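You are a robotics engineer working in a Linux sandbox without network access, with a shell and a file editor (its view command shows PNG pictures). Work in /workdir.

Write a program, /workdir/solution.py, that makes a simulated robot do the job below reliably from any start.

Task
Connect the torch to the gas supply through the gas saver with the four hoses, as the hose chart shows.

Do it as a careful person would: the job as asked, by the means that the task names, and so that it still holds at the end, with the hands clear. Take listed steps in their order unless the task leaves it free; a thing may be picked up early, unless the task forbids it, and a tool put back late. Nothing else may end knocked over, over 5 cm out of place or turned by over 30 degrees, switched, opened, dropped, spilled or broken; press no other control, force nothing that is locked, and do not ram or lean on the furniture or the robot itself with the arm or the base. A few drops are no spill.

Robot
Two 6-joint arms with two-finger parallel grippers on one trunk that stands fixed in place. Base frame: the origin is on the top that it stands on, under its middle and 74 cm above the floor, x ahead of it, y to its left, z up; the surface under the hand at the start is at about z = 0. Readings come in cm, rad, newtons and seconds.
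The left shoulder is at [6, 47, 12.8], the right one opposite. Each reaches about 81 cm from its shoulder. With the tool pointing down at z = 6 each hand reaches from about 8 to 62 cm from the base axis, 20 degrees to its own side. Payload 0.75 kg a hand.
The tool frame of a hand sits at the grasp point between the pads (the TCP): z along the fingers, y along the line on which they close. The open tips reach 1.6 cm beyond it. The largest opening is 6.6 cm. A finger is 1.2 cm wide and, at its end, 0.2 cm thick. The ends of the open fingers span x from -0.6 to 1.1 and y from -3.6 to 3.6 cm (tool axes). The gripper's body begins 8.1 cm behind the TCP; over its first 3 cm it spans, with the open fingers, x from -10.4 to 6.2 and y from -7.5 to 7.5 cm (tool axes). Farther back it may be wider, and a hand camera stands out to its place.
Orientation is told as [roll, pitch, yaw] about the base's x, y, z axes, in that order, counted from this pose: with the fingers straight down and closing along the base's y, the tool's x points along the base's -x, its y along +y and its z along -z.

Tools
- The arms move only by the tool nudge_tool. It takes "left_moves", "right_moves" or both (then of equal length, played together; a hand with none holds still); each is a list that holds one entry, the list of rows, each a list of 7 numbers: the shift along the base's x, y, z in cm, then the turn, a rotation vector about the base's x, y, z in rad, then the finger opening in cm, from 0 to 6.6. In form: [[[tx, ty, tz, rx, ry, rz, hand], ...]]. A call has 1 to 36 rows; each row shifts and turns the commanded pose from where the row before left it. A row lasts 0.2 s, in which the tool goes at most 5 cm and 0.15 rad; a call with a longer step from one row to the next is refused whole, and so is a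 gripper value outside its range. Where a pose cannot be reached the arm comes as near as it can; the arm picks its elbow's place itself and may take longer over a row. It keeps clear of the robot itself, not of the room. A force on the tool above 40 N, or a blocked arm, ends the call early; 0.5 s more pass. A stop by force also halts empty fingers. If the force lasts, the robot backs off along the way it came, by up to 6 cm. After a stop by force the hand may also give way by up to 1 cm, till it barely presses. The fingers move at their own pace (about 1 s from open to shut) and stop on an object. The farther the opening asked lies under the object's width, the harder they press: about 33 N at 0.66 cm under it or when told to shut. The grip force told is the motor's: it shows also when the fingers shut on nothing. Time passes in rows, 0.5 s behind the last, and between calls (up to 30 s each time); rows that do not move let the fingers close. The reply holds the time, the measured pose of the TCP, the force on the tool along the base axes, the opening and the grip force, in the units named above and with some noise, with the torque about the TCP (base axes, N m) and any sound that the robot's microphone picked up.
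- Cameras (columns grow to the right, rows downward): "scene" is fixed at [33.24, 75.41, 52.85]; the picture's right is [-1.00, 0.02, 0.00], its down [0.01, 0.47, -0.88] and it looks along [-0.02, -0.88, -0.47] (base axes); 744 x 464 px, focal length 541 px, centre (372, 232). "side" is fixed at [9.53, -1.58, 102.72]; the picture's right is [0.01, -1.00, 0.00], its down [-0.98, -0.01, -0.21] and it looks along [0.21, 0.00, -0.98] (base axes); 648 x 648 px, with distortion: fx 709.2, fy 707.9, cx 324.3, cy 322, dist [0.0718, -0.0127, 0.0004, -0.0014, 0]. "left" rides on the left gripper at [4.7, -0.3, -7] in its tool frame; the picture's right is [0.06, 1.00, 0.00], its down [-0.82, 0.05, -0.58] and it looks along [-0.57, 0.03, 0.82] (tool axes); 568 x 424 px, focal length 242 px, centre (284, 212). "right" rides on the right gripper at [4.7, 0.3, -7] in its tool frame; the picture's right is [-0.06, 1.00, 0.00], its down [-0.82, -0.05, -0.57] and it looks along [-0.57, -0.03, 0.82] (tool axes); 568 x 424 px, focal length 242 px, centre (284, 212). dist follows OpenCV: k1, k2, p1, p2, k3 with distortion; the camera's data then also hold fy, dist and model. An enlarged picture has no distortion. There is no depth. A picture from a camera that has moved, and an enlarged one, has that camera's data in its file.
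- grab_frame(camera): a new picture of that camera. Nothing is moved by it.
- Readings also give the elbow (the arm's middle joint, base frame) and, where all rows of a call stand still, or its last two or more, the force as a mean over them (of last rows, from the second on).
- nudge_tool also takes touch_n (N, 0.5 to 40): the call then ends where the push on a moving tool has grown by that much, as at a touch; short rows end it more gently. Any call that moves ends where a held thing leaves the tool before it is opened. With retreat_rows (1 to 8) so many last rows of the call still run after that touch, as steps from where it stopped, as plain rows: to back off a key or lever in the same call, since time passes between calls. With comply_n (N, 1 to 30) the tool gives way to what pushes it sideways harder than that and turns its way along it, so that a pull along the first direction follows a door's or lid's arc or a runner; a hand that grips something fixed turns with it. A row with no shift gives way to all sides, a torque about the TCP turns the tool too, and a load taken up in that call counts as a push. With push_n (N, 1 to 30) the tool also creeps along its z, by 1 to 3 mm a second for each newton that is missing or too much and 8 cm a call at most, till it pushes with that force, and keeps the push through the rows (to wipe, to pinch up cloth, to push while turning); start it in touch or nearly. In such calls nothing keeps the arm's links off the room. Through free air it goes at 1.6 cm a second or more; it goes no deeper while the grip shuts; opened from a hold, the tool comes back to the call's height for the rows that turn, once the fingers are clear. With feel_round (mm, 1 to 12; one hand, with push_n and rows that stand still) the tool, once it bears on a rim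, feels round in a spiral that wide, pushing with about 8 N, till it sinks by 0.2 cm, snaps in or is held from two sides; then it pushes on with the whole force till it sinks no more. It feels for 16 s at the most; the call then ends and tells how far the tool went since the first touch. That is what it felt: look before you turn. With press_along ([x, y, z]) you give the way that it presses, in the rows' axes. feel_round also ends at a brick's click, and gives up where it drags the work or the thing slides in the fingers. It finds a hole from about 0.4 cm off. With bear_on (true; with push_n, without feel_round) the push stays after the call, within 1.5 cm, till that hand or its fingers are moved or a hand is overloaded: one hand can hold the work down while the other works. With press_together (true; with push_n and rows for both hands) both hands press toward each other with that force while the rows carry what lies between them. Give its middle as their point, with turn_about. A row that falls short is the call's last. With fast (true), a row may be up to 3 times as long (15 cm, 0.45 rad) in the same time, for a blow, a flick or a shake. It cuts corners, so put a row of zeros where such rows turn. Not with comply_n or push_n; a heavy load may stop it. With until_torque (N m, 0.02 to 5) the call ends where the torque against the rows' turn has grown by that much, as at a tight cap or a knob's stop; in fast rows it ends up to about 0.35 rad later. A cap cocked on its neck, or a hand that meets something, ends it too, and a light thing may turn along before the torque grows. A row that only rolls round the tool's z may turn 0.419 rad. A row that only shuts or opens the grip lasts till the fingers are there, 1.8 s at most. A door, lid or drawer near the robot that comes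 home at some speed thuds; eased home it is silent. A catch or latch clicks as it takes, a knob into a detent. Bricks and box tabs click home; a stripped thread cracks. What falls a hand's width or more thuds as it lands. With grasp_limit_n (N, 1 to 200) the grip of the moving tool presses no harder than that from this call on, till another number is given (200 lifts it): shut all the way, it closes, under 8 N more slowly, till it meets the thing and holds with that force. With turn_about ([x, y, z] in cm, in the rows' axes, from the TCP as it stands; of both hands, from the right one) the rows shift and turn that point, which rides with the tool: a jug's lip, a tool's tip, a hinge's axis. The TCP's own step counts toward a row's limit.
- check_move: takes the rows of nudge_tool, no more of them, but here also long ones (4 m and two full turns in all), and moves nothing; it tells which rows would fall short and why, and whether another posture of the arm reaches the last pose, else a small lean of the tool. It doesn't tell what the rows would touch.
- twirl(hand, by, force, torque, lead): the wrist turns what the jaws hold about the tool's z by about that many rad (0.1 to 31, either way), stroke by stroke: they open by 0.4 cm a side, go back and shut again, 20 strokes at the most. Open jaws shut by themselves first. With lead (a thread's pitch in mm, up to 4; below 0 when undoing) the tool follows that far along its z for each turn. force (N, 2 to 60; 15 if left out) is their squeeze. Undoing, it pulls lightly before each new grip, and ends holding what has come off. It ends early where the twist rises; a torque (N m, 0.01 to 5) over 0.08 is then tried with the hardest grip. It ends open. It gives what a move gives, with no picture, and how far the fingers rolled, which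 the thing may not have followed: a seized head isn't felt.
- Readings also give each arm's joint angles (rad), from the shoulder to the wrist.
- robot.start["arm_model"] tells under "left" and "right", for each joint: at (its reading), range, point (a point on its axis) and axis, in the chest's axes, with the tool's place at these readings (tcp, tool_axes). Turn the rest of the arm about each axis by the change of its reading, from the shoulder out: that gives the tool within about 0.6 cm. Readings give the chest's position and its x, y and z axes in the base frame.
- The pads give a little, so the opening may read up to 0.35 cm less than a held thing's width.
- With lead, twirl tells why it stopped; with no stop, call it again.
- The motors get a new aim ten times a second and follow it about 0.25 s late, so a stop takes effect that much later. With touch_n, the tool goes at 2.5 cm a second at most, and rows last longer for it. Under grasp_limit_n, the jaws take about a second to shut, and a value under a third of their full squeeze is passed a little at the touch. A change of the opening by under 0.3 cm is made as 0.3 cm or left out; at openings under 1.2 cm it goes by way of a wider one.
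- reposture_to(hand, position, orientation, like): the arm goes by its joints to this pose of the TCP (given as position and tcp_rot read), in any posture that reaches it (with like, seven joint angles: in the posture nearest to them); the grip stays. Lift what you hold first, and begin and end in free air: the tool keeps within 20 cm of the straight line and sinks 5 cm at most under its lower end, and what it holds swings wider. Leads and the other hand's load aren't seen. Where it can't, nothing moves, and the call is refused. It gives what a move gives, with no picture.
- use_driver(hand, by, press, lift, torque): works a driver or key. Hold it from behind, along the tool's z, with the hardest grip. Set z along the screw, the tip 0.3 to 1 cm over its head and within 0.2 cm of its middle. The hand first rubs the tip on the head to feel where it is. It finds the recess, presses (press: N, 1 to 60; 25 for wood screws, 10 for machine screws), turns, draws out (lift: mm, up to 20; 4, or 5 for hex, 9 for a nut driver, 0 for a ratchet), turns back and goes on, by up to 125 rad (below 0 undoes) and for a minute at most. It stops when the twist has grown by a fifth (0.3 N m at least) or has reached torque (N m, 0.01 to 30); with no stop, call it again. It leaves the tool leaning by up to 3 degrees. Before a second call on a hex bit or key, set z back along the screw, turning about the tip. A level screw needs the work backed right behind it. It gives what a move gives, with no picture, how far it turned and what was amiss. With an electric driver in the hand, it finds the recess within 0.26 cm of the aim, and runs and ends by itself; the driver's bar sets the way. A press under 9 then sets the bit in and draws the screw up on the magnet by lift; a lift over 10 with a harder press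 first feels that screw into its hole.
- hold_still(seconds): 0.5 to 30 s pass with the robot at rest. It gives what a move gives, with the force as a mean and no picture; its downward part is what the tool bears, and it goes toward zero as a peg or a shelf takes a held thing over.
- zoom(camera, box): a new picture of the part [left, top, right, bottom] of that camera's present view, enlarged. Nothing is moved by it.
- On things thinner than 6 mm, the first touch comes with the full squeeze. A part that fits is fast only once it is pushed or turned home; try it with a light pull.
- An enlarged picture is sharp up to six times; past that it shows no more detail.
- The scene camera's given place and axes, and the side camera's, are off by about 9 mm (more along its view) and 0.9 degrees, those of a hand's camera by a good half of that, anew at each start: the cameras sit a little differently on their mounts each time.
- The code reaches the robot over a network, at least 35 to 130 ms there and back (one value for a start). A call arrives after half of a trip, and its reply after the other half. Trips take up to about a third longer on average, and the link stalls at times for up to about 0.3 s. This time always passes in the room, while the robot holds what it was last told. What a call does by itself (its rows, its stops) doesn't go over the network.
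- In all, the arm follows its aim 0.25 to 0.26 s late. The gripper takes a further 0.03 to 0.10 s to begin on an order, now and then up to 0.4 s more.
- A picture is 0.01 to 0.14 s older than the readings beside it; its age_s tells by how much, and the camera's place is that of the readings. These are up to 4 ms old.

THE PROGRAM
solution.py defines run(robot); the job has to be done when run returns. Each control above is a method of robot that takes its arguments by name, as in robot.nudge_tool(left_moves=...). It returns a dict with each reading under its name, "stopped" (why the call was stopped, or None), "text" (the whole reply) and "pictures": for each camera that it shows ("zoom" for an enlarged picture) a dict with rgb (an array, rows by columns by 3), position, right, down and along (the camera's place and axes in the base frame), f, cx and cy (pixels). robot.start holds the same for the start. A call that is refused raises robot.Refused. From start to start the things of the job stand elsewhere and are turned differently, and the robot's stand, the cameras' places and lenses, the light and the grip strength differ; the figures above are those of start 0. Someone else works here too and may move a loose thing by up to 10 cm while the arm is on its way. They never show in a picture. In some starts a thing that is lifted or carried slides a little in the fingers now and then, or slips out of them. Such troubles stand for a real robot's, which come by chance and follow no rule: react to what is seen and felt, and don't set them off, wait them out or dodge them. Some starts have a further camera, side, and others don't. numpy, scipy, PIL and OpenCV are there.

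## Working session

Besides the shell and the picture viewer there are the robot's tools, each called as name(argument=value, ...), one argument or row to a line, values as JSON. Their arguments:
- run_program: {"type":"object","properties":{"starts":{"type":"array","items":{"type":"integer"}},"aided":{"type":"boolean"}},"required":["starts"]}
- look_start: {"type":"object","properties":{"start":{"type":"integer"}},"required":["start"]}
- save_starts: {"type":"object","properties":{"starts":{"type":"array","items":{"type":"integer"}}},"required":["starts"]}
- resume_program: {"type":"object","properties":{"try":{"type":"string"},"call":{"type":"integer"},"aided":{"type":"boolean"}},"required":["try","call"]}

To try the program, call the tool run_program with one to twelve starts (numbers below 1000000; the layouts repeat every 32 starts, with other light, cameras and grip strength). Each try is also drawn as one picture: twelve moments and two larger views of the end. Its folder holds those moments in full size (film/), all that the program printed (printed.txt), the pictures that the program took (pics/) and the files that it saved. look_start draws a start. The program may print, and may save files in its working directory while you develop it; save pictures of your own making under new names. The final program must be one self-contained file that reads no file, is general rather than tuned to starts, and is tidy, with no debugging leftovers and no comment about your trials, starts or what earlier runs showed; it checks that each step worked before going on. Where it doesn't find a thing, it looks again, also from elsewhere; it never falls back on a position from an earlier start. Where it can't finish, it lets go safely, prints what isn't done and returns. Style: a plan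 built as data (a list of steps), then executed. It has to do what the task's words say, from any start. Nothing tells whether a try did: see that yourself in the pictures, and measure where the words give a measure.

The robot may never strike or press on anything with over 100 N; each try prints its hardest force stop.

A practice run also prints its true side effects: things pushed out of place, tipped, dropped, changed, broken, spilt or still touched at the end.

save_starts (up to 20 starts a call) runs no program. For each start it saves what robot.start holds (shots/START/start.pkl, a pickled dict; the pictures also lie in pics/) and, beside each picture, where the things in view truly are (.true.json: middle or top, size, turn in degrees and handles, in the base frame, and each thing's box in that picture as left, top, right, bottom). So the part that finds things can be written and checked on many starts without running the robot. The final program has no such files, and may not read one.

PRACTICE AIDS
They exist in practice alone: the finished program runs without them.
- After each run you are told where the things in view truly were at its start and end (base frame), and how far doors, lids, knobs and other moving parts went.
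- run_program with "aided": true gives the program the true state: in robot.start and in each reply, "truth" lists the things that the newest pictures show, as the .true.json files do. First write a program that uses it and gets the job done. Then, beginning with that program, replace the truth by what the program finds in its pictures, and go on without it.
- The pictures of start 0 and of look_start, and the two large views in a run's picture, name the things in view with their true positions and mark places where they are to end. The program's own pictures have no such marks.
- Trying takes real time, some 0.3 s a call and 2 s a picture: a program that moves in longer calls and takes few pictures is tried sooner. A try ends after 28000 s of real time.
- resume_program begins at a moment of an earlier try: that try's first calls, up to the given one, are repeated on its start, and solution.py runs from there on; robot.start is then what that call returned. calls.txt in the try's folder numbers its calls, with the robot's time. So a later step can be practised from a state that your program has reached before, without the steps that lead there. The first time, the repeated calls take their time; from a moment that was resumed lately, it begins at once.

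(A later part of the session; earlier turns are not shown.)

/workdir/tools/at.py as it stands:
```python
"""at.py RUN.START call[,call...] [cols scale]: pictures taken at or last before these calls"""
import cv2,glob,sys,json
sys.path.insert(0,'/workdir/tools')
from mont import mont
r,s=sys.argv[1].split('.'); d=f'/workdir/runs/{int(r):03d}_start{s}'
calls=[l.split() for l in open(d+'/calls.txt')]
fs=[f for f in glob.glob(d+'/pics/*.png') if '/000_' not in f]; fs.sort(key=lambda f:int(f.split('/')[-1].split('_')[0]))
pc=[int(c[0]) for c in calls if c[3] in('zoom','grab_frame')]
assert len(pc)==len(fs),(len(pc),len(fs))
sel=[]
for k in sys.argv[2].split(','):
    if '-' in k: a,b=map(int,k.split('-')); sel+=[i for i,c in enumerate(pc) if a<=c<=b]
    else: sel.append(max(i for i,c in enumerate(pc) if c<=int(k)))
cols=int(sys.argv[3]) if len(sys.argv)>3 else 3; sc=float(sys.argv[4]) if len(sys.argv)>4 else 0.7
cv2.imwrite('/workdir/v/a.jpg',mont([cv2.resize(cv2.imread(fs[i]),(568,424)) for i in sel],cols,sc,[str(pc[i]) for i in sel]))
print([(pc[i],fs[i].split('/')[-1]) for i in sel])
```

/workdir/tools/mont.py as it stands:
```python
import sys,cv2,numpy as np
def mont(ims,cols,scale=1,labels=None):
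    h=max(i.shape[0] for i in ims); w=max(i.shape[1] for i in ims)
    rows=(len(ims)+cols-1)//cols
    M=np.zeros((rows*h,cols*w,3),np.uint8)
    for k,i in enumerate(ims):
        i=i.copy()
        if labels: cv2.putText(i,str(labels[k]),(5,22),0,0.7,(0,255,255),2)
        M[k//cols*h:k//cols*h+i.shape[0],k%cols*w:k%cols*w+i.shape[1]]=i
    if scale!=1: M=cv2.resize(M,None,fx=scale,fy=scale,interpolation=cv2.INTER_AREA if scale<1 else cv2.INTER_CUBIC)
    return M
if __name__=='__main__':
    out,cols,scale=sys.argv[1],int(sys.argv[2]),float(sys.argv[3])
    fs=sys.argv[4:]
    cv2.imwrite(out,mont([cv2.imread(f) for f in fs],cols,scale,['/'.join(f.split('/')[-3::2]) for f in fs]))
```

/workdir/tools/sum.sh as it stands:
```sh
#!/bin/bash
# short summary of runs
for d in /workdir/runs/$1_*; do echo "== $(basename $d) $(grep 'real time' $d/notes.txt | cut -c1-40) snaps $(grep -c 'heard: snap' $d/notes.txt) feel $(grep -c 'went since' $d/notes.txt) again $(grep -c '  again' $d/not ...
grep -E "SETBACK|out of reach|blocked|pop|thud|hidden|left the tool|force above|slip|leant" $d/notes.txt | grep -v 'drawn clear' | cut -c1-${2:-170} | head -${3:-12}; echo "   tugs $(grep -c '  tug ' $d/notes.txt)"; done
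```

run_program(
  starts=[4,8,13,14,15,19,20,21,22,23,26,27],
)

```text
start 4: the program ran to its end; ended at 789 s after 573 calls; force stops 0; side effects: none; picture: runs/022_start4/film.png
truly, at the start (base frame, cm): blue hose middle [19.1, 20.9, 0.7]; blue hose plug middle [30.0, 35.1, 0.9], turned -85.0 degrees; blue hose plug middle [33.3, 9.1, 0.9], turned -86.0 degrees; red hose middle [28.2, 9.7, 0.5]; red hose plug middle [37.1, 17.3, 0.9], turned -87.0 degrees; red hose plug middle [37.8, 2.8, 0.9], turned -88.0 degrees; blue hose middle [24.5, -11.4, 0.5]; blue hose plug middle [40.1, -2.1, 0.9], turned -101.0 degrees; blue hose plug middle [33.4, -26.3, 0.9], turned -102.0 degrees; red hose middle [24.3, -10.7, 0.5]; red hose plug middle [35.4, -8.0, 0.9], turned -117.0 degrees; red hose plug middle [30.0, -21.5, 0.9], turned -118.0 degrees; hose chart middle [62.5, 4.3, 14.8], turned -91.0 degrees; scrap tray middle [28.0, 54.0, 1.5], turned -90.0 degrees
truly, at the end (base frame, cm): blue hose middle [30.0, 21.3, 2.3]; blue hose plug middle [42.3, 34.5, 4.5], turned -90.0 degrees; blue hose plug middle [42.3, 8.0, 4.5], turned -91.0 degrees; red hose middle [33.0, 21.3, 3.7]; red hose plug middle [42.3, 28.5, 4.5], turned -90.0 degrees; red hose plug middle [42.3, 14.0, 4.5], turned -91.0 degrees; blue hose middle [30.0, -14.8, 2.3]; blue hose plug middle [42.3, -2.0, 4.5], turned -89.0 degrees; blue hose plug middle [42.3, -27.5, 4.5], turned -90.0 degrees; red hose middle [33.1, -15.3, 3.6]; red hose plug middle [42.2, -8.0, 4.5], turned -89.0 degrees; red hose plug middle [42.3, -22.5, 4.5], turned -90.0 degrees; scrap tray middle [28.0, 54.0, 1.5], turned -90.0 degrees
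The four hoses are connected and all plugs are latched.

start 8: the program ran to its end; ended at 1174 s after 844 calls; force stops 0; side effects: none; picture: runs/022_start8/film.png
truly, at the start (base frame, cm): blue hose middle [24.8, 19.7, 0.7]; blue hose plug middle [40.0, 30.3, 0.9], turned -98.0 degrees; blue hose plug middle [34.1, 3.5, 0.9], turned -106.0 degrees; red hose middle [22.7, 15.5, 0.8]; red hose plug middle [30.5, 24.5, 0.9], turned -76.0 degrees; red hose plug middle [32.9, 10.8, 0.9], turned -74.0 degrees; blue hose middle [22.7, -23.8, 0.5]; blue hose plug middle [32.6, -8.9, 0.9], turned -79.0 degrees; blue hose plug middle [37.5, -33.9, 0.9], turned -79.0 degrees; red hose middle [29.5, -16.3, 1.3]; red hose plug middle [40.0, -9.8, 0.9], turned -100.0 degrees; red hose plug middle [37.5, -24.1, 0.9], turned -100.0 degrees; hose chart middle [61.2, -7.5, 14.8], turned -89.0 degrees
truly, at the end (base frame, cm): blue hose middle [25.8, 20.5, 1.5]; blue hose plug middle [42.3, 29.5, 4.5], turned -90.0 degrees; blue hose plug middle [35.0, 10.5, 0.9], turned -78.0 degrees; red hose middle [33.0, 16.4, 3.7]; red hose plug middle [42.3, 23.5, 4.5], turned -90.0 degrees; red hose plug middle [42.3, 9.0, 4.5], turned -91.0 degrees; blue hose middle [30.0, -19.9, 2.3]; blue hose plug middle [42.3, -7.0, 4.5], turned -89.0 degrees; blue hose plug middle [42.3, -32.5, 4.5], turned -90.0 degrees; red hose middle [33.1, -21.1, 4.6]; red hose plug middle [42.3, -13.0, 4.5], turned -90.0 degrees; red hose plug middle [42.3, -27.5, 4.5], turned -90.0 degrees; scrap tray middle [28.0, 49.0, 1.5], turned -90.0 degrees; brown diaphragm middle [36.0, 60.0, 0.9], turned -90.0 degrees; hose chart middle [61.2, -7.5, 14.8], turned -89.0 degrees
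Could not yet plug a hose into the blue socket of the supply: the blue hose is not clear to see.
Could not yet plug a hose into the blue socket of the supply: the blue hose is not clear to see.
Could not yet plug a hose into the blue socket of the gas saver IN: the blue hose is not clear to see.
Could not yet plug a hose into the blue socket of the gas saver IN: the blue hose is not clear to see.
Could not yet plug a hose into the blue socket of the supply: its plug had to be drawn clear first.
Could not yet plug a hose into the blue socket of the gas saver IN: its plug had to be drawn clear first.
Could not yet plug a hose into the blue socket of the gas saver IN: the blue hose is not where it was seen.
Could not yet plug a hose into the blue socket of the gas saver IN: the blue hose is not where it was seen.
Could not yet plug a hose into the blue socket of the gas saver IN: the blue hose is not where it was seen.
Could not yet plug a hose into the blue socket of the gas saver IN: the blue hose is not where it was seen.
Could not yet plug a hose into the blue socket of the gas saver IN: the blue hose is not where it was seen.
Could not yet plug a hose into the blue socket of the gas saver IN: the blue hose is not where it was seen.
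Not done: plug a hose into the blue socket of the gas saver IN; see a hose run from the blue socket of the supply to the blue socket of the gas saver IN.

start 13: the program ran to its end; ended at 783 s after 561 calls; force stops 0; side effects: none; picture: runs/022_start13/film.png
truly, at the start (base frame, cm): blue hose middle [25.2, 11.5, 0.5]; blue hose plug middle [39.3, 23.1, 0.9], turned -97.0 degrees; blue hose plug middle [36.0, -3.2, 0.9], turned -97.0 degrees; red hose middle [36.2, 3.5, 1.7]; red hose plug middle [46.1, 9.2, 0.9], turned -98.0 degrees; red hose plug middle [44.2, -5.1, 0.9], turned -98.0 degrees; blue hose middle [23.2, -22.9, 0.5]; blue hose plug middle [37.4, -12.1, 0.9], turned -98.0 degrees; blue hose plug middle [33.7, -37.3, 0.9], turned -98.0 degrees; red hose middle [34.3, -20.4, 0.5]; red hose plug middle [45.7, -17.7, 0.9], turned -115.0 degrees; red hose plug middle [39.7, -30.9, 0.9], turned -115.0 degrees; hose chart middle [64.7, -5.3, 14.8], turned -94.0 degrees
truly, at the end (base frame, cm): blue hose middle [35.0, 11.3, 2.3]; blue hose plug middle [47.3, 24.6, 4.5], turned -91.0 degrees; blue hose plug middle [47.2, -2.0, 4.5], turned -89.0 degrees; red hose middle [38.1, 11.7, 4.9]; red hose plug middle [47.3, 18.5, 4.5], turned -90.0 degrees; red hose plug middle [47.3, 4.1, 4.5], turned -91.0 degrees; blue hose middle [35.1, -24.8, 2.3]; blue hose plug middle [47.3, -12.0, 4.5], turned -90.0 degrees; blue hose plug middle [47.3, -37.5, 4.5], turned -90.0 degrees; red hose middle [38.1, -25.2, 3.7]; red hose plug middle [47.3, -18.0, 4.5], turned -90.0 degrees; red hose plug middle [47.3, -32.5, 4.5], turned -90.0 degrees; scrap tray middle [33.0, 44.0, 1.5], turned -90.0 degrees; brown diaphragm middle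 [41.0, 55.0, 0.9], turned -90.0 degrees
Could not yet plug a hose into the red socket of the gas saver IN: the red hose is not clear to see.
The four hoses are connected and all plugs are latched.

start 14: the program ran to its end; ended at 756 s after 555 calls; force stops 0; side effects: none; picture: runs/022_start14/film.png
truly, at the start (base frame, cm): blue hose middle [29.7, 19.7, 0.5]; blue hose plug middle [42.0, 33.8, 0.9], turned -82.0 degrees; blue hose plug middle [42.6, 8.6, 0.9], turned -79.0 degrees; red hose middle [30.7, 18.2, 0.5]; red hose plug middle [38.9, 26.6, 0.9], turned -82.0 degrees; red hose plug middle [40.8, 12.1, 0.9], turned -83.0 degrees; blue hose middle [25.0, -11.2, 0.5]; blue hose plug middle [41.0, -3.3, 0.9], turned -109.0 degrees; blue hose plug middle [32.7, -27.4, 0.9], turned -110.0 degrees; red hose middle [23.5, -5.0, 0.8]; red hose plug middle [31.0, 4.0, 0.9], turned -77.0 degrees; red hose plug middle [34.0, -10.1, 0.9], turned -78.0 degrees; hose chart middle [66.6, 1.0, 14.8], turned -89.0 degrees
truly, at the end (base frame, cm): blue hose middle [35.0, 21.3, 2.3]; blue hose plug middle [47.3, 34.5, 4.5], turned -90.0 degrees; blue hose plug middle [47.3, 8.0, 4.5], turned -90.0 degrees; red hose middle [38.0, 21.3, 3.7]; red hose plug middle [47.3, 28.5, 4.5], turned -90.0 degrees; red hose plug middle [47.3, 14.0, 4.5], turned -90.0 degrees; blue hose middle [35.0, -14.8, 2.3]; blue hose plug middle [47.3, -2.0, 4.5], turned -89.0 degrees; blue hose plug middle [47.3, -27.5, 4.5], turned -89.0 degrees; red hose middle [38.1, -15.3, 3.7]; red hose plug middle [47.3, -8.0, 4.5], turned -89.0 degrees; red hose plug middle [47.3, -22.5, 4.5], turned -90.0 degrees; scrap tray middle [33.0, 54.0, 1.5], turned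 -90.0 degrees
The four hoses are connected and all plugs are latched.

start 15: the program ran to its end; ended at 851 s after 586 calls; force stops 0; side effects: none; picture: runs/022_start15/film.png
truly, at the start (base frame, cm): blue hose middle [23.2, 13.7, 0.5]; blue hose plug middle [35.4, 27.2, 0.9], turned -89.0 degrees; blue hose plug middle [36.0, 0.7, 0.9], turned -89.0 degrees; red hose middle [28.4, 15.8, 0.5]; red hose plug middle [39.1, 20.6, 0.9], turned -103.0 degrees; red hose plug middle [35.7, 6.5, 0.9], turned -103.0 degrees; blue hose middle [21.2, -21.1, 0.5]; blue hose plug middle [31.6, -6.6, 0.9], turned -81.0 degrees; blue hose plug middle [35.6, -31.7, 0.9], turned -81.0 degrees; red hose middle [27.7, -16.7, 0.5]; red hose plug middle [37.9, -10.9, 0.9], turned -98.0 degrees; red hose plug middle [35.8, -25.2, 0.9], turned -98.0 degrees; hose chart middle [66.5, 1.2, 14.8], turned -89.0 degrees; scrap tray middle [33.0, 49.0, 1.5], turned -90.0 degrees
truly, at the end (base frame, cm): blue hose middle [35.0, 16.3, 2.3]; blue hose plug middle [47.3, 29.5, 4.5], turned -90.0 degrees; blue hose plug middle [47.3, 3.1, 4.5], turned -91.0 degrees; red hose middle [38.1, 16.2, 3.6]; red hose plug middle [47.3, 23.5, 4.5], turned -90.0 degrees; red hose plug middle [47.3, 9.0, 4.5], turned -90.0 degrees; blue hose middle [35.0, -19.8, 2.3]; blue hose plug middle [47.3, -7.0, 4.5], turned -89.0 degrees; blue hose plug middle [47.3, -32.5, 4.5], turned -90.0 degrees; red hose middle [38.1, -20.2, 3.7]; red hose plug middle [47.3, -13.0, 4.5], turned -90.0 degrees; red hose plug middle [47.3, -27.5, 4.5], turned -90.0 degrees; scrap tray middle [33.0, 49.0, 1.5], turned -90.0 degrees; brown diaphragm middle [41.0, 60.0, 0.9], turned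 -90.0 degrees
The four hoses are connected and all plugs are latched.

start 19: the program ran to its end; ended at 820 s after 586 calls; force stops 0; side effects: none; picture: runs/022_start19/film.png
truly, at the start (base frame, cm): blue hose middle [22.9, 13.6, 0.5]; blue hose plug middle [31.0, 29.4, 0.9], turned -79.0 degrees; blue hose plug middle [38.9, 4.1, 0.9], turned -73.0 degrees; red hose middle [23.5, 20.7, 0.5]; red hose plug middle [35.2, 22.1, 0.9], turned -122.0 degrees; red hose plug middle [27.5, 9.7, 0.9], turned -120.0 degrees; blue hose middle [14.9, -16.4, 0.5]; blue hose plug middle [28.6, -4.8, 0.9], turned -95.0 degrees; blue hose plug middle [26.2, -30.2, 0.9], turned -95.0 degrees; red hose middle [31.5, -21.6, 0.5]; red hose plug middle [35.5, -10.5, 0.9], turned -57.0 degrees; red hose plug middle [43.3, -22.7, 0.9], turned -57.0 degrees; hose chart middle [62.6, -5.6, 14.8], turned -91.0 degrees
truly, at the end (base frame, cm): blue hose middle [30.0, 16.3, 2.3]; blue hose plug middle [42.3, 29.5, 4.5], turned -90.0 degrees; blue hose plug middle [42.2, 3.0, 4.5], turned -91.0 degrees; red hose middle [33.0, 16.2, 3.8]; red hose plug middle [42.2, 23.5, 4.5], turned -90.0 degrees; red hose plug middle [42.3, 9.0, 4.5], turned -90.0 degrees; blue hose middle [30.0, -19.8, 2.3]; blue hose plug middle [42.3, -7.0, 4.5], turned -89.0 degrees; blue hose plug middle [42.3, -32.5, 4.5], turned -90.0 degrees; red hose middle [33.1, -20.2, 3.7]; red hose plug middle [42.3, -13.0, 4.5], turned -90.0 degrees; red hose plug middle [42.3, -27.5, 4.5], turned -90.0 degrees; scrap tray middle [28.0, 49.0, 1.5], turned -90.0 degrees; brown diaphragm middle [36.0, 60.0, 0.9], turned -90.0 degrees
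Could not yet plug a hose into the red socket of the torch: the fingers did not close on the red hose alone.
Could not yet plug a hose into the red socket of the torch: its plug had to be drawn clear first.
The four hoses are connected and all plugs are latched.

start 20: the program ran to its end; ended at 842 s after 582 calls; force stops 0; side effects: none; picture: runs/022_start20/film.png
truly, at the start (base frame, cm): blue hose middle [19.4, 10.7, 0.5]; blue hose plug middle [32.4, 23.4, 0.9], turned -92.0 degrees; blue hose plug middle [31.4, -3.1, 0.9], turned -92.0 degrees; red hose middle [24.5, 10.1, 0.5]; red hose plug middle [33.9, 17.1, 0.9], turned -92.0 degrees; red hose plug middle [33.6, 2.6, 0.9], turned -91.0 degrees; blue hose middle [20.5, -28.5, 0.5]; blue hose plug middle [28.6, -12.6, 0.9], turned -72.0 degrees; blue hose plug middle [36.3, -36.9, 0.9], turned -72.0 degrees; red hose middle [29.2, -22.2, 0.5]; red hose plug middle [39.4, -16.3, 0.9], turned -98.0 degrees; red hose plug middle [37.5, -30.6, 0.9], turned -98.0 degrees; hose chart middle [61.3, -6.6, 14.8], turned -93.0 degrees
truly, at the end (base frame, cm): blue hose middle [30.0, 11.4, 2.3]; blue hose plug middle [42.3, 24.6, 4.5], turned -91.0 degrees; blue hose plug middle [42.2, -2.0, 4.5], turned -89.0 degrees; red hose middle [33.1, 11.3, 3.6]; red hose plug middle [42.3, 18.6, 4.5], turned -91.0 degrees; red hose plug middle [42.2, 4.0, 4.5], turned -90.0 degrees; blue hose middle [30.0, -24.8, 2.3]; blue hose plug middle [42.3, -12.0, 4.5], turned -89.0 degrees; blue hose plug middle [42.3, -37.5, 4.5], turned -90.0 degrees; red hose middle [33.0, -25.2, 3.9]; red hose plug middle [42.3, -18.0, 4.5], turned -90.0 degrees; red hose plug middle [42.3, -32.5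, 4.5], turned -90.0 degrees; scrap tray middle [28.0, 44.0, 1.5], turned -90.0 degrees; brown diaphragm middle [36.0, 55.0, 0.9], turned -90.0 degrees; new diaphragm middle [19.0, 55.0, 0.9], turned -90.0 degrees; hose chart middle [61.3, -6.6, 14.8], turned -93.0 degrees
Could not yet find the sockets before the left hand: the left camera does not show the row of sockets.
Could not yet find the sockets before the left hand: the left camera does not show the row of sockets.
The four hoses are connected and all plugs are latched.

start 21: the program ran to its end; ended at 889 s after 608 calls; force stops 0; side effects: none; picture: runs/022_start21/film.png
truly, at the start (base frame, cm): blue hose middle [30.1, 23.3, 0.7]; blue hose plug middle [42.6, 35.2, 0.9], turned -94.0 degrees; blue hose plug middle [43.3, 10.9, 0.9], turned -90.0 degrees; red hose middle [36.4, 11.0, 0.5]; red hose plug middle [46.4, 16.7, 0.9], turned -101.0 degrees; red hose plug middle [44.7, 2.2, 0.9], turned -101.0 degrees; blue hose middle [25.8, -17.4, 0.5]; blue hose plug middle [37.1, -3.6, 0.9], turned -85.0 degrees; blue hose plug middle [39.4, -29.0, 0.9], turned -85.0 degrees; red hose middle [31.6, -18.5, 0.5]; red hose plug middle [39.9, -10.2, 0.9], turned -83.0 degrees; red hose plug middle [41.6, -24.6, 0.9], turned -83.0 degrees; hose chart middle [65.9, 6.6, 14.8], turned -90.0 degrees
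truly, at the end (base frame, cm): blue hose middle [35.8, 23.8, 3.3]; blue hose plug middle [47.3, 34.5, 4.5], turned -90.0 degrees; blue hose plug middle [47.3, 8.0, 4.5], turned -90.0 degrees; red hose middle [38.1, 20.8, 3.3]; red hose plug middle [47.3, 28.5, 4.5], turned -90.0 degrees; red hose plug middle [47.3, 14.0, 4.5], turned -90.0 degrees; blue hose middle [35.1, -14.7, 2.2]; blue hose plug middle [47.3, -2.0, 4.4], turned -89.0 degrees; blue hose plug middle [47.3, -27.5, 4.5], turned -90.0 degrees; red hose middle [38.0, -15.3, 3.6]; red hose plug middle [47.2, -8.0, 4.5], turned -89.0 degrees; red hose plug middle [47.3, -22.5, 4.5], turned -90.0 degrees; scrap tray middle [33.0, 54.0, 1.5], turned -90.0 degrees
Could not yet plug a hose into the blue socket of the supply: the blue hose is not clear to see.
Could not yet plug a hose into the blue socket of the supply: its plug had to be drawn clear first.
The four hoses are connected and all plugs are latched.

start 22: the program ran to its end; ended at 848 s after 599 calls; force stops 0; side effects: none; picture: runs/022_start22/film.png
truly, at the start (base frame, cm): blue hose middle [28.2, 19.2, 0.5]; blue hose plug middle [37.0, 35.1, 0.9], turned -75.0 degrees; blue hose plug middle [43.7, 9.5, 0.9], turned -75.0 degrees; red hose middle [27.6, 23.7, 0.5]; red hose plug middle [39.2, 25.8, 0.9], turned -118.0 degrees; red hose plug middle [32.4, 13.0, 0.9], turned -118.0 degrees; blue hose middle [26.3, -16.9, 0.5]; blue hose plug middle [35.7, -1.7, 0.9], turned -77.0 degrees; blue hose plug middle [41.3, -26.6, 0.9], turned -77.0 degrees; red hose middle [33.6, -15.1, 0.5]; red hose plug middle [42.2, -7.1, 0.9], turned -85.0 degrees; red hose plug middle [43.5, -21.5, 0.9], turned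 -85.0 degrees; hose chart middle [68.1, 8.0, 14.8], turned -90.0 degrees; scrap tray middle [33.0, 54.0, 1.5], turned -90.0 degrees
truly, at the end (base frame, cm): blue hose middle [35.0, 21.3, 2.3]; blue hose plug middle [47.2, 34.5, 4.5], turned -90.0 degrees; blue hose plug middle [47.3, 8.0, 4.5], turned -91.0 degrees; red hose middle [38.1, 21.3, 3.6]; red hose plug middle [47.3, 28.5, 4.5], turned -90.0 degrees; red hose plug middle [47.3, 14.0, 4.5], turned -90.0 degrees; blue hose middle [35.1, -14.6, 2.3]; blue hose plug middle [47.3, -2.0, 4.5], turned -90.0 degrees; blue hose plug middle [47.3, -27.5, 4.5], turned -90.0 degrees; red hose middle [38.1, -15.3, 3.7]; red hose plug middle [47.3, -8.0, 4.5], turned -89.0 degrees; red hose plug middle [47.3, -22.5, 4.5], turned -90.0 degrees; scrap tray middle [33.0, 54.0, 1.5], turned -90.0 degrees
The four hoses are connected and all plugs are latched.

start 23: the program ran to its end; ended at 835 s after 588 calls; force stops 0; side effects: none; picture: runs/022_start23/film.png
truly, at the start (base frame, cm): blue hose middle [17.6, 15.3, 0.5]; blue hose plug middle [28.3, 30.1, 0.9], turned -82.0 degrees; blue hose plug middle [31.8, 3.8, 0.9], turned -82.0 degrees; red hose middle [31.1, 19.3, 0.5]; red hose plug middle [40.1, 26.9, 0.9], turned -88.0 degrees; red hose plug middle [40.6, 12.4, 0.9], turned -88.0 degrees; blue hose middle [23.6, -18.4, 0.5]; blue hose plug middle [38.0, -7.8, 0.9], turned -99.0 degrees; blue hose plug middle [34.0, -33.0, 0.9], turned -99.0 degrees; red hose middle [27.0, -19.7, 0.5]; red hose plug middle [36.1, -12.2, 0.9], turned -89.0 degrees; red hose plug middle [36.4, -26.7, 0.9], turned -89.0 degrees; hose chart middle [61.4, -2.9, 14.8], turned -89.0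 degrees; scrap tray middle [28.0, 49.0, 1.5], turned -90.0 degrees
truly, at the end (base frame, cm): blue hose middle [30.0, 16.1, 2.3]; blue hose plug middle [42.3, 29.5, 4.5], turned -90.0 degrees; blue hose plug middle [42.3, 3.0, 4.5], turned -91.0 degrees; red hose middle [33.0, 16.3, 3.7]; red hose plug middle [42.3, 23.5, 4.5], turned -90.0 degrees; red hose plug middle [42.3, 9.0, 4.5], turned -91.0 degrees; blue hose middle [30.0, -19.8, 2.3]; blue hose plug middle [42.3, -7.0, 4.5], turned -89.0 degrees; blue hose plug middle [42.3, -32.5, 4.5], turned -90.0 degrees; red hose middle [33.1, -20.3, 3.7]; red hose plug middle [42.3, -13.0, 4.5], turned -90.0 degrees; red hose plug middle [42.3, -27.5, 4.5], turned -90.0 degrees; scrap tray middle [28.0, 49.0, 1.5], turned -90.0 degrees
Could not yet plug a hose into the red socket of the supply: its plug had to be drawn clear first.
The four hoses are connected and all plugs are latched.

start 26: the program ran to its end; ended at 811 s after 586 calls; force stops 0; side effects: none; picture: runs/022_start26/film.png
truly, at the start (base frame, cm): blue hose middle [22.0, 18.9, 0.5]; blue hose plug middle [34.7, 32.1, 0.9], turned -90.0 degrees; blue hose plug middle [34.5, 5.6, 0.9], turned -90.0 degrees; red hose middle [30.9, 19.9, 0.5]; red hose plug middle [40.7, 26.3, 0.9], turned -95.0 degrees; red hose plug middle [39.5, 11.9, 0.9], turned -95.0 degrees; blue hose middle [22.7, -18.6, 0.7]; blue hose plug middle [32.2, -2.5, 1.0], turned -72.0 degrees; blue hose plug middle [37.1, -28.1, 0.9], turned -73.0 degrees; red hose middle [29.1, -8.1, 0.5]; red hose plug middle [37.8, -0.2, 0.9], turned -86.0 degrees; red hose plug middle [38.9, -14.7, 0.9], turned -86.0 degrees; hose chart middle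 [60.7, 7.4, 14.8], turned -94.0 degrees
truly, at the end (base frame, cm): blue hose middle [30.0, 21.2, 2.3]; blue hose plug middle [42.2, 34.5, 4.5], turned -90.0 degrees; blue hose plug middle [42.3, 8.0, 4.5], turned -90.0 degrees; red hose middle [33.1, 21.3, 3.6]; red hose plug middle [42.3, 28.5, 4.5], turned -90.0 degrees; red hose plug middle [42.2, 14.0, 4.5], turned -90.0 degrees; blue hose middle [30.0, -14.9, 2.3]; blue hose plug middle [42.3, -2.0, 4.5], turned -89.0 degrees; blue hose plug middle [42.3, -27.5, 4.5], turned -90.0 degrees; red hose middle [33.1, -15.2, 3.3]; red hose plug middle [42.2, -8.0, 4.5], turned -89.0 degrees; red hose plug middle [42.3, -22.5, 4.5], turned -90.0 degrees; scrap tray middle [28.0, 54.0, 1.5], turned -90.0 degrees; hose chart middle [60.7, 7.4, 14.8], turned -94.0 degrees
Could not yet plug a hose into the red socket of the supply: its plug had to be drawn clear first.
The four hoses are connected and all plugs are latched.

start 27: the program ran to its end; ended at 752 s after 545 calls; force stops 0; side effects: none; picture: runs/022_start27/film.png
truly, at the start (base frame, cm): blue hose middle [22.7, 14.1, 0.5]; blue hose plug middle [32.4, 29.6, 0.9], turned -79.0 degrees; blue hose plug middle [37.5, 3.6, 0.9], turned -79.0 degrees; red hose middle [24.1, 17.3, 0.5]; red hose plug middle [34.3, 23.2, 0.9], turned -98.0 degrees; red hose plug middle [32.2, 8.8, 0.9], turned -98.0 degrees; blue hose middle [24.5, -19.1, 0.5]; blue hose plug middle [38.2, -7.7, 0.9], turned -96.0 degrees; blue hose plug middle [35.7, -33.1, 0.9], turned -96.0 degrees; red hose middle [26.1, -9.7, 0.8]; red hose plug middle [35.2, -1.9, 0.9], turned -86.0 degrees; red hose plug middle [35.4, -16.4, 0.9], turned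 -85.0 degrees; hose chart middle [59.9, 1.2, 14.8], turned -93.0 degrees
truly, at the end (base frame, cm): blue hose middle [30.0, 16.3, 2.3]; blue hose plug middle [42.3, 29.5, 4.5], turned -90.0 degrees; blue hose plug middle [42.3, 3.0, 4.5], turned -90.0 degrees; red hose middle [33.0, 16.2, 3.8]; red hose plug middle [42.3, 23.5, 4.5], turned -90.0 degrees; red hose plug middle [42.3, 9.0, 4.5], turned -90.0 degrees; blue hose middle [30.0, -19.8, 2.2]; blue hose plug middle [42.3, -7.0, 4.5], turned -89.0 degrees; blue hose plug middle [42.3, -32.5, 4.5], turned -90.0 degrees; red hose middle [33.1, -20.2, 3.6]; red hose plug middle [42.3, -13.0, 4.5], turned -89.0 degrees; red hose plug middle [42.3, -27.5, 4.5], turned -90.0 degrees; scrap tray middle [28.0, 49.0, 1.5], turned -90.0 degrees; brown diaphragm middle [36.0, 60.0, 0.9], turned -90.0 degrees; new diaphragm middle [19.0, 60.0, 0.9], turned -90.0 degrees
The four hoses are connected and all plugs are latched.
```

```bash
cd /workdir; tools/sum.sh 022 150 3 | grep -v SETBACK; grep -hE "hose fit|hose grip|tugged| tug " runs/022_start{13,19,21,23,26}/notes.txt | cut -c1-150; echo; grep -E "hose .*(supply|IN|\] \[)|>>>|SETBACK|tug|hover|hose fit|hose grip" runs/022_start8/notes.txt | grep -vE "hose (red|blue) \S+ (torch|gas saver OUT|\[ ?[0-9]+\. +-[0-9]+\..*(OUT|torch|\[ ?[0-9]+\. +-[0-9]))|hose red \S+ [a-z]" | cut -c1-150 | head -90
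```

```text
== 022_start13 [561] real time 910.96 cpu 65.86 snaps 8 feel 8 again 0 depth 1.38 1.44 
   tugs 1
== 022_start14 [555] real time 901.4 cpu 64.47 snaps 8 feel 8 again 0 depth 1.4 1.44 
   tugs 0
== 022_start15 [586] real time 993.26 cpu 63.23 snaps 8 feel 8 again 0 depth 1.4 1.44 
   tugs 0
== 022_start19 [586] real time 936.55 cpu 71.12 snaps 8 feel 8 again 0 depth 1.35 1.45 
   tugs 2
== 022_start20 [582] real time 969.25 cpu 61.68 snaps 8 feel 8 again 0 depth 1.35 1.52 
   tugs 0
== 022_start21 [608] real time 1033.75 cpu 75.73 snaps 8 feel 8 again 0 depth 1.37 1.55 
   tugs 2
== 022_start22 [599] real time 1088.38 cpu 63.79 snaps 8 feel 9 again 0 depth 1.33 1.44 
   tugs 0
== 022_start23 [588] real time 1020.73 cpu 62.6 snaps 8 feel 8 again 0 depth 1.39 1.54 
   tugs 1
== 022_start26 [586] real time 951.14 cpu 67.14 snaps 7 feel 8 again 0 depth 1.34 1.45 
   tugs 1
== 022_start27 [545] real time 937.81 cpu 64.07 snaps 8 feel 8 again 0 depth 1.4 1.55 
   tugs 0
== 022_start4 [573] real time 918.31 cpu 63.35 snaps 8 feel 8 again 0 depth 1.38 1.49 
   tugs 0
== 022_start8 [844] real time 1361.0 cpu 153.14 snaps 7 feel 7 again 0 depth 1.4 1.44 
   tugs 6
[139]    tug right 2 [39.68 -5.71  0.45] [ 0.   0.  -2.9] 0.3 0 [0.  4.5 0. ] 0.86
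[141]    hose fit [40.57 -4.63 -1.22] [  0.    0.1 -18.9] 0.61
[143]    hose fit [39.96 -5.14  1.07] [ 0.   0.  -7.6] 0.07
[460]    tug right 2 [ 38.63 -23.83   0.61] [ 0.   0.  17.7] 0.3 -0.46 [-3.9   2.25  0.  ] -1.08
[462]    hose fit [ 40.55 -23.68  -1.27] [ 0.1 -0.3 21.4] 1.0
[464]    hose fit [ 39.82 -23.8    0.08] [ 0.5 -2.8 21.6] 1.0
[466]    hose grip 1.0 [1.05 0.02 1.59]
[483]    tug right 6 [ 36.07 -24.62   0.74] [0.  0.  9.7] 0.3 -0.39 [-3.9   2.25  0.  ] -0.96
[485]    hose fit [ 37.97 -24.65  -1.69] [ 0.  -0.1 14.5] 0.96
[487]    hose fit [ 37.05 -24.85  -0.24] [-0.1  0.4 14.4] 0.68
[489]    hose grip 0.6 [ 1.4  -0.05  1.82]
[491]    tugged [-3.94  1.58 -0.38] [-0.8 -2.7 -2.1]
[482]    tug left 5 [41.82 39.76  0.45] [ 0.   0.  -9.8] 0.3 0.26 [-2.25  3.9   0.  ] -0.99
[484]    hose fit [44.48 38.26 -1.81] [ 0.   0.  -8.3] 1.0
[486]    hose fit [43.52 38.98 -0.57] [ 0.   0.  -8.3] 0.0
[502]    tug left 2 [43.89 39.29  0.45] [ 0.   0.  -3.5] 0.45 0.26 [-2.25  3.9   0.  ] -0.93
[504]    hose fit [44.46 38.64 -1.69] [-0.  -0.2 -8.1] 1.0
[506]    hose fit [43.24 39.07 -0.17] [-0.  -0.1 -6.3] 0.79
[508]    hose grip 0.59 [ 1.45 -0.22  1.42]
[510]    tugged [-2.16  3.73 -0.19] [ 2.8 -0.1 -2.2]
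[144]    tug left 2 [36.06 25.86  0.45] [0.  0.  4.7] 0.3 0 [-3.9   2.25  0.  ] -1.08
[146]    hose fit [36.11 26.54 -1.16] [-0.  -0.3 -1.4] 1.0
[148]    hose fit [35.43 26.24  0.13] [ 0.   0.4 -2.6] 1.0
[150]    hose grip 0.6 [ 1.05 -0.32  1.82]
[152]    tugged [-3.91  2.37 -0.16] [ 3.3 -1.9 -1.8]
[370]    tug left 2 [36.24 26.88  0.64] [ 0.   0.  -6.6] 0.3 0.26 [-4.5  0.   0. ] -1.08
[372]    hose fit [36.78 26.88 -2.05] [ 0.   0.1 -6.5] 1.0
[374]    hose fit [35.82 27.16 -0.47] [ 0.   0.1 -4.5] 0.82
[376]    hose grip 0.59 [ 1.29 -0.06  1.93]
[378]    tugged [-4.34 -0.01 -0.22] [ 2.6 -1.9 -1.4]

[91]    hose blue 2.2 [ 34.   4. -15.] [ 39.  31. -15.]  covered [[19.0, 17.0], [19.0, 18.0]]
[91]    hose red 2.9 [32. 11. 15.] [30. 25. 15.]  covered [[23.0, 10.0], [22.0, 10.0], [22.0, 10.0]]
[91] >>> the red socket of the supply left 0.3 0.0
[93]    hover [29.76 24.75  0.83] [ 0.3 -0.6 14.9] 0.99 moved [-0.06 -0.04 -0.04]
[142]    hose blue 2.2 [ 34.   5. -45.] [ 40.  31. -45.]  covered [[25.0, 18.0], [24.0, 18.0]]
[142]    hose red 3.4 [ 33.  10. -15.] supply  covered [[27.0, 13.0], [26.0, 13.0]]
[142] >>> the red socket of the gas saver OUT right 0.3 0.0
[144]    hover [39.36 -9.12  0.98] [ 0.3  0.5 -9.8] 1.0 moved [0.   0.08 0.11]
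[195]    hose blue 2.0 [ 40.  31. -45.] [ 34.   5. -45.]  covered [[24.0, 18.0], [25.0, 18.0]]
[195]    hose red 4.0 [ 33.  10. -15.] supply  covered [[27.0, 12.0], [26.0, 13.0]]
[195] >>> the blue socket of the gas saver OUT right 0.3 0.0
[197]    hover [31.83 -8.36  1.04] [ 0.2  0.2 11.3] 1.0 moved [-0.03 -0.13  0.17]
[249]    hose blue 1.6 [ 40.  31. -44.] [ 34.   5. -45.]  covered [[24.0, 18.0], [25.0, 18.0]]
[249]    hose red 3.2 [ 33.  10. -15.] supply  covered [[27.0, 13.0], [26.0, 13.0], [26.0, 14.0]]
[249] >>> the red socket of the torch right 0.3 0.0
[251]    hover [ 37.11 -24.03   1.03] [5.1 0.3 2. ] 0.98 moved [-0.05 -0.03  0.16]
[305]    hose blue 2.1 [ 40.  31. -45.] [ 34.   5. -45.]  covered [[24.0, 18.0], [25.0, 18.0]]
[305]    hose red 3.4 [ 33.  10. -15.] supply  covered [[27.0, 13.0], [26.0, 13.0]]
[305] >>> the blue socket of the torch right 0.3 0.0
[307]    hover [ 37.07 -33.42   0.93] [-0.1 -0.2 -0.9] 0.98 moved [-0.04 -0.16  0.06]
[357]    hose blue 2.2 [ 40.  31. -44.] [ 34.   5. -45.]  covered [[24.0, 18.0], [25.0, 18.0]]
[357]    hose red 3.4 [ 33.  10. -15.] supply  covered [[27.0, 13.0], [26.0, 13.0]]
[357] >>> the blue socket of the supply None None None
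[357]    tug left 4 [35.78 34.37  0.45] [  0.    0.  -25.2] 0.3 0.78 [-2.25  3.9   0.  ] -1.02
[359]    hose fit [35.67 33.   -1.91] [ -0.   -0.  -28.2] 1.0
[361]    hose fit [35.04 33.88 -0.63] [ -0.   -0.  -28.2] 0.0
[361] SETBACK plug a hose into the blue socket of the supply the blue hose is not clear to see
[377]    hose blue 2.1 [ 40.  31. -44.] [ 34.   5. -45.]  covered [[24.0, 18.0], [25.0, 18.0]]
[377]    hose red 3.8 [ 33.  10. -15.] supply  covered [[27.0, 13.0], [26.0, 13.0], [26.0, 13.0]]
[377] >>> the blue socket of the supply None None None
[377]    tug left 7 [33.93 35.49  0.45] [  0.    0.  -23.7] 0.3 0 [-3.5   6.06  0.  ] 0.75
[379]    hose fit [34.46 33.65 -2.08] [ -0.   -0.1 -23.8] 1.0
[381]    hose fit [33.83 33.24 -1.49] [  0.    0.  -23.8] 0.0
[381] SETBACK plug a hose into the blue socket of the supply the blue hose is not clear to see
[397]    hose blue 1.6 [ 40.  31. -45.] [ 34.   5. -45.]  covered [[24.0, 18.0], [24.0, 18.0]]
[397]    hose red 3.2 [ 33.  10. -15.] supply  covered [[27.0, 13.0], [26.0, 13.0], [26.0, 14.0]]
[397] >>> the red socket of the gas saver IN left 0.3 0.0
[399]    hover [32.79  9.96  0.85] [ 10.2  -1.7 -16.6] 1.0 moved [-0.   -0.22 -0.02]
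[446]    hose blue 2.4 [ 40.  31. -30.] [ 43.   3. -45.]  covered [[31.0, 15.0], [31.0, 14.0]]
[446] >>> the blue socket of the gas saver IN None None None
[446]    tug left 2 [40.65  5.92  0.45] [  0.    0.  -42.4] 0.3 0.79 [-6.06 -3.5   0.  ] 2.36
[448]    hose fit [39.84  4.69  1.02] [  0.4   1.3 -29.9] 0.96
[450]    hose fit [38.69  4.86  2.27] [  0.    0.  -29.9] 0.0
[450] SETBACK plug a hose into the blue socket of the gas saver IN the blue hose is not clear to see
[466]    hose blue 2.0 [ 41.  32. -30.] [ 43.   3. -45.]  covered [[30.0, 15.0], [31.0, 14.0]]
[466] >>> the blue socket of the gas saver IN None None None
[466]    tug left 2 [40.84  5.78  0.45] [  0.    0.  -46.3] 0.3 0.79 [-3.9  -2.25  0.  ] 4.46
[468]    hose fit [40.01  4.46  0.93] [  0.3   1.1 -29.1] 0.96
[470]    hose fit [38.91  4.64  2.2 ] [  0.    0.  -29.1] 0.0
[470] SETBACK plug a hose into the blue socket of the gas saver IN the blue hose is not clear to see
[486]    hose blue 2.0 [ 40.  31. -30.] [ 44.   3. -45.]  covered [[30.0, 15.0], [31.0, 14.0]]
[486] >>> the blue socket of the supply None None None
[486]    tug left 27 [25.13 24.87  0.45] [ 0.   0.  92.5] 0.3 0 [-3.5  -6.06  0.  ] 1.03
[488]    hose fit [24.13 26.72 -1.53] [ 0.  -0.  87.4] 0.79
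[490]    hose fit [24.66 26.01 -0.32] [ 0.1 -0.1 86.6] 0.61
[492]    hose grip 0.61 [ 1.14 -0.4   2.02]
[494]    tugged [-3.71 -5.59 -0.18] [-2.3  3.8 -0.6]
[496] SETBACK plug a hose into the blue socket of the supply its plug had to be drawn clear first
[512]    hose blue 1.8 [34. 32.  0.] [ 44.   4. -45.]  covered [[32.0, 12.0]]
[512] >>> the blue socket of the gas saver IN None None None
[512]    tug left 27 [26.43 15.06  0.45] [  0.    0.  -30.5] 0.3 0 [-11.26   6.5    0.  ] 5.64
[514]    hose fit [26.64 13.79 -0.04] [ -0.   -0.1 -32.4] 0.79
[516]    hose fit [26.06 14.52  1.19] [  0.    0.1 -32.4] 0.64
[518]    hose grip 0.38 [ 0.34 -0.02  0.68]
[520]    tugged [-9.93  5.63  0.15] [ 2.2 -3.3 -3.2]
[522] SETBACK plug a hose into the blue socket of the gas saver IN its plug had to be drawn clear first
[538]    hose blue 16.6 [ 32.  32. -15.] [33. 10. -9.] hidden covered []
[552]    hose blue 2.0 [ 32.  32. -15.] [34. 11.  0.]  covered [[32.0, 11.0]]
[552] >>> the blue socket of the supply left 0.3 0.0
[554]    hover [31.58 31.68  0.74] [ -1.5   0.1 -18.6] 1.0 moved [-0.26 -0.48 -0.13]
[615]    hose blue 17.4 supply [31.  9. -8.] hidden covered []
[629]    hose blue 2.3 [34. 11. 15.] supply  covered [[32.0, 10.0]]
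[629] >>> the blue socket of the gas saver IN left 0.3 0.0
[631] SETBACK plug a hose into the blue socket of the gas saver IN the blue hose is not where it was seen
[647]    hose blue 17.4 supply [31.  9.  0.] hidden covered []
[661]    hose blue 2.1 [34. 11. 15.] supply  covered [[32.0, 10.0]]
[661] >>> the blue socket of the gas saver IN left 0.3 0.0
[663] SETBACK plug a hose into the blue socket of the gas saver IN the blue hose is not where it was seen
[679]    hose blue 17.2 supply [31.  9. -8.] hidden covered []
[693]    hose blue 2.1 [34. 11. 15.] supply  covered [[32.0, 10.0]]
[693] >>> the blue socket of the gas saver IN left 0.3 0.0
[695] SETBACK plug a hose into the blue socket of the gas saver IN the blue hose is not where it was seen
[711]    hose blue 17.1 supply [31.  9. -8.] hidden covered []
[725]    hose blue 2.5 [34. 11. 15.] supply  covered [[32.0, 10.0]]
[725] >>> the blue socket of the gas saver IN left 0.3 0.0
[727] SETBACK plug a hose into the blue socket of the gas saver IN the blue hose is not where it was seen
[743]    hose blue 16.8 supply [31.  9. -8.] hidden covered []
[757]    hose blue 2.1 [34. 11. 15.] supply  covered [[32.0, 10.0]]
[757] >>> the blue socket of the gas saver IN left 0.3 0.0
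[759] SETBACK plug a hose into the blue socket of the gas saver IN the blue hose is not where it was seen
```

```bash
cd /workdir; head -12 runs/022_start20/notes.txt | cut -c1-150; python tools/at.py 22.20 16,18,20 3 1.0; cp v/a.jpg v/b.jpg; python tools/at.py 22.8 631,620,514,516,518,448 3 0.7
```

```text
[7] left fingers [ 0.03  0.06 -0.75] 1.0
[14] right fingers [ 1.05 -0.56 -0.41] 0.88
[20] SETBACK find the sockets before the left hand the left camera does not show the row of sockets
[27] SETBACK find the sockets before the left hand the left camera does not show the row of sockets
[32]    socket hits [0.99] [40.83 22.87  2.49] [-0.   4.8 -1. ]
[34]    socket hits [0.99] [41.65 23.7   3.38] [ 0.   4.  -0.3]
[35]    socket fit 0.95
[37]    socket hits [0.99] [40.69 16.94  2.38] [-0.   4.7 -1.2]
[39]    socket hits [0.96] [41.58 17.7   3.1 ] [ 0.   4.5 -0.6]
[40]    socket fit 0.93
[42]    socket hits [1.0] [41.69  2.09  3.83] [ 0.   3.3 -1.2]
[44]    socket hits [0.98] [41.9   3.13  3.31] [-0.   4.9 -2. ]
[(16, '019_left.png'), (18, '021_left.png'), (20, '023_left.png')]
[(631, '685_zoom.png'), (619, '673_left.png'), (514, '564_zoom.png'), (516, '566_zoom.png'), (516, '566_zoom.png'), (448, '495_zoom.png')]
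```

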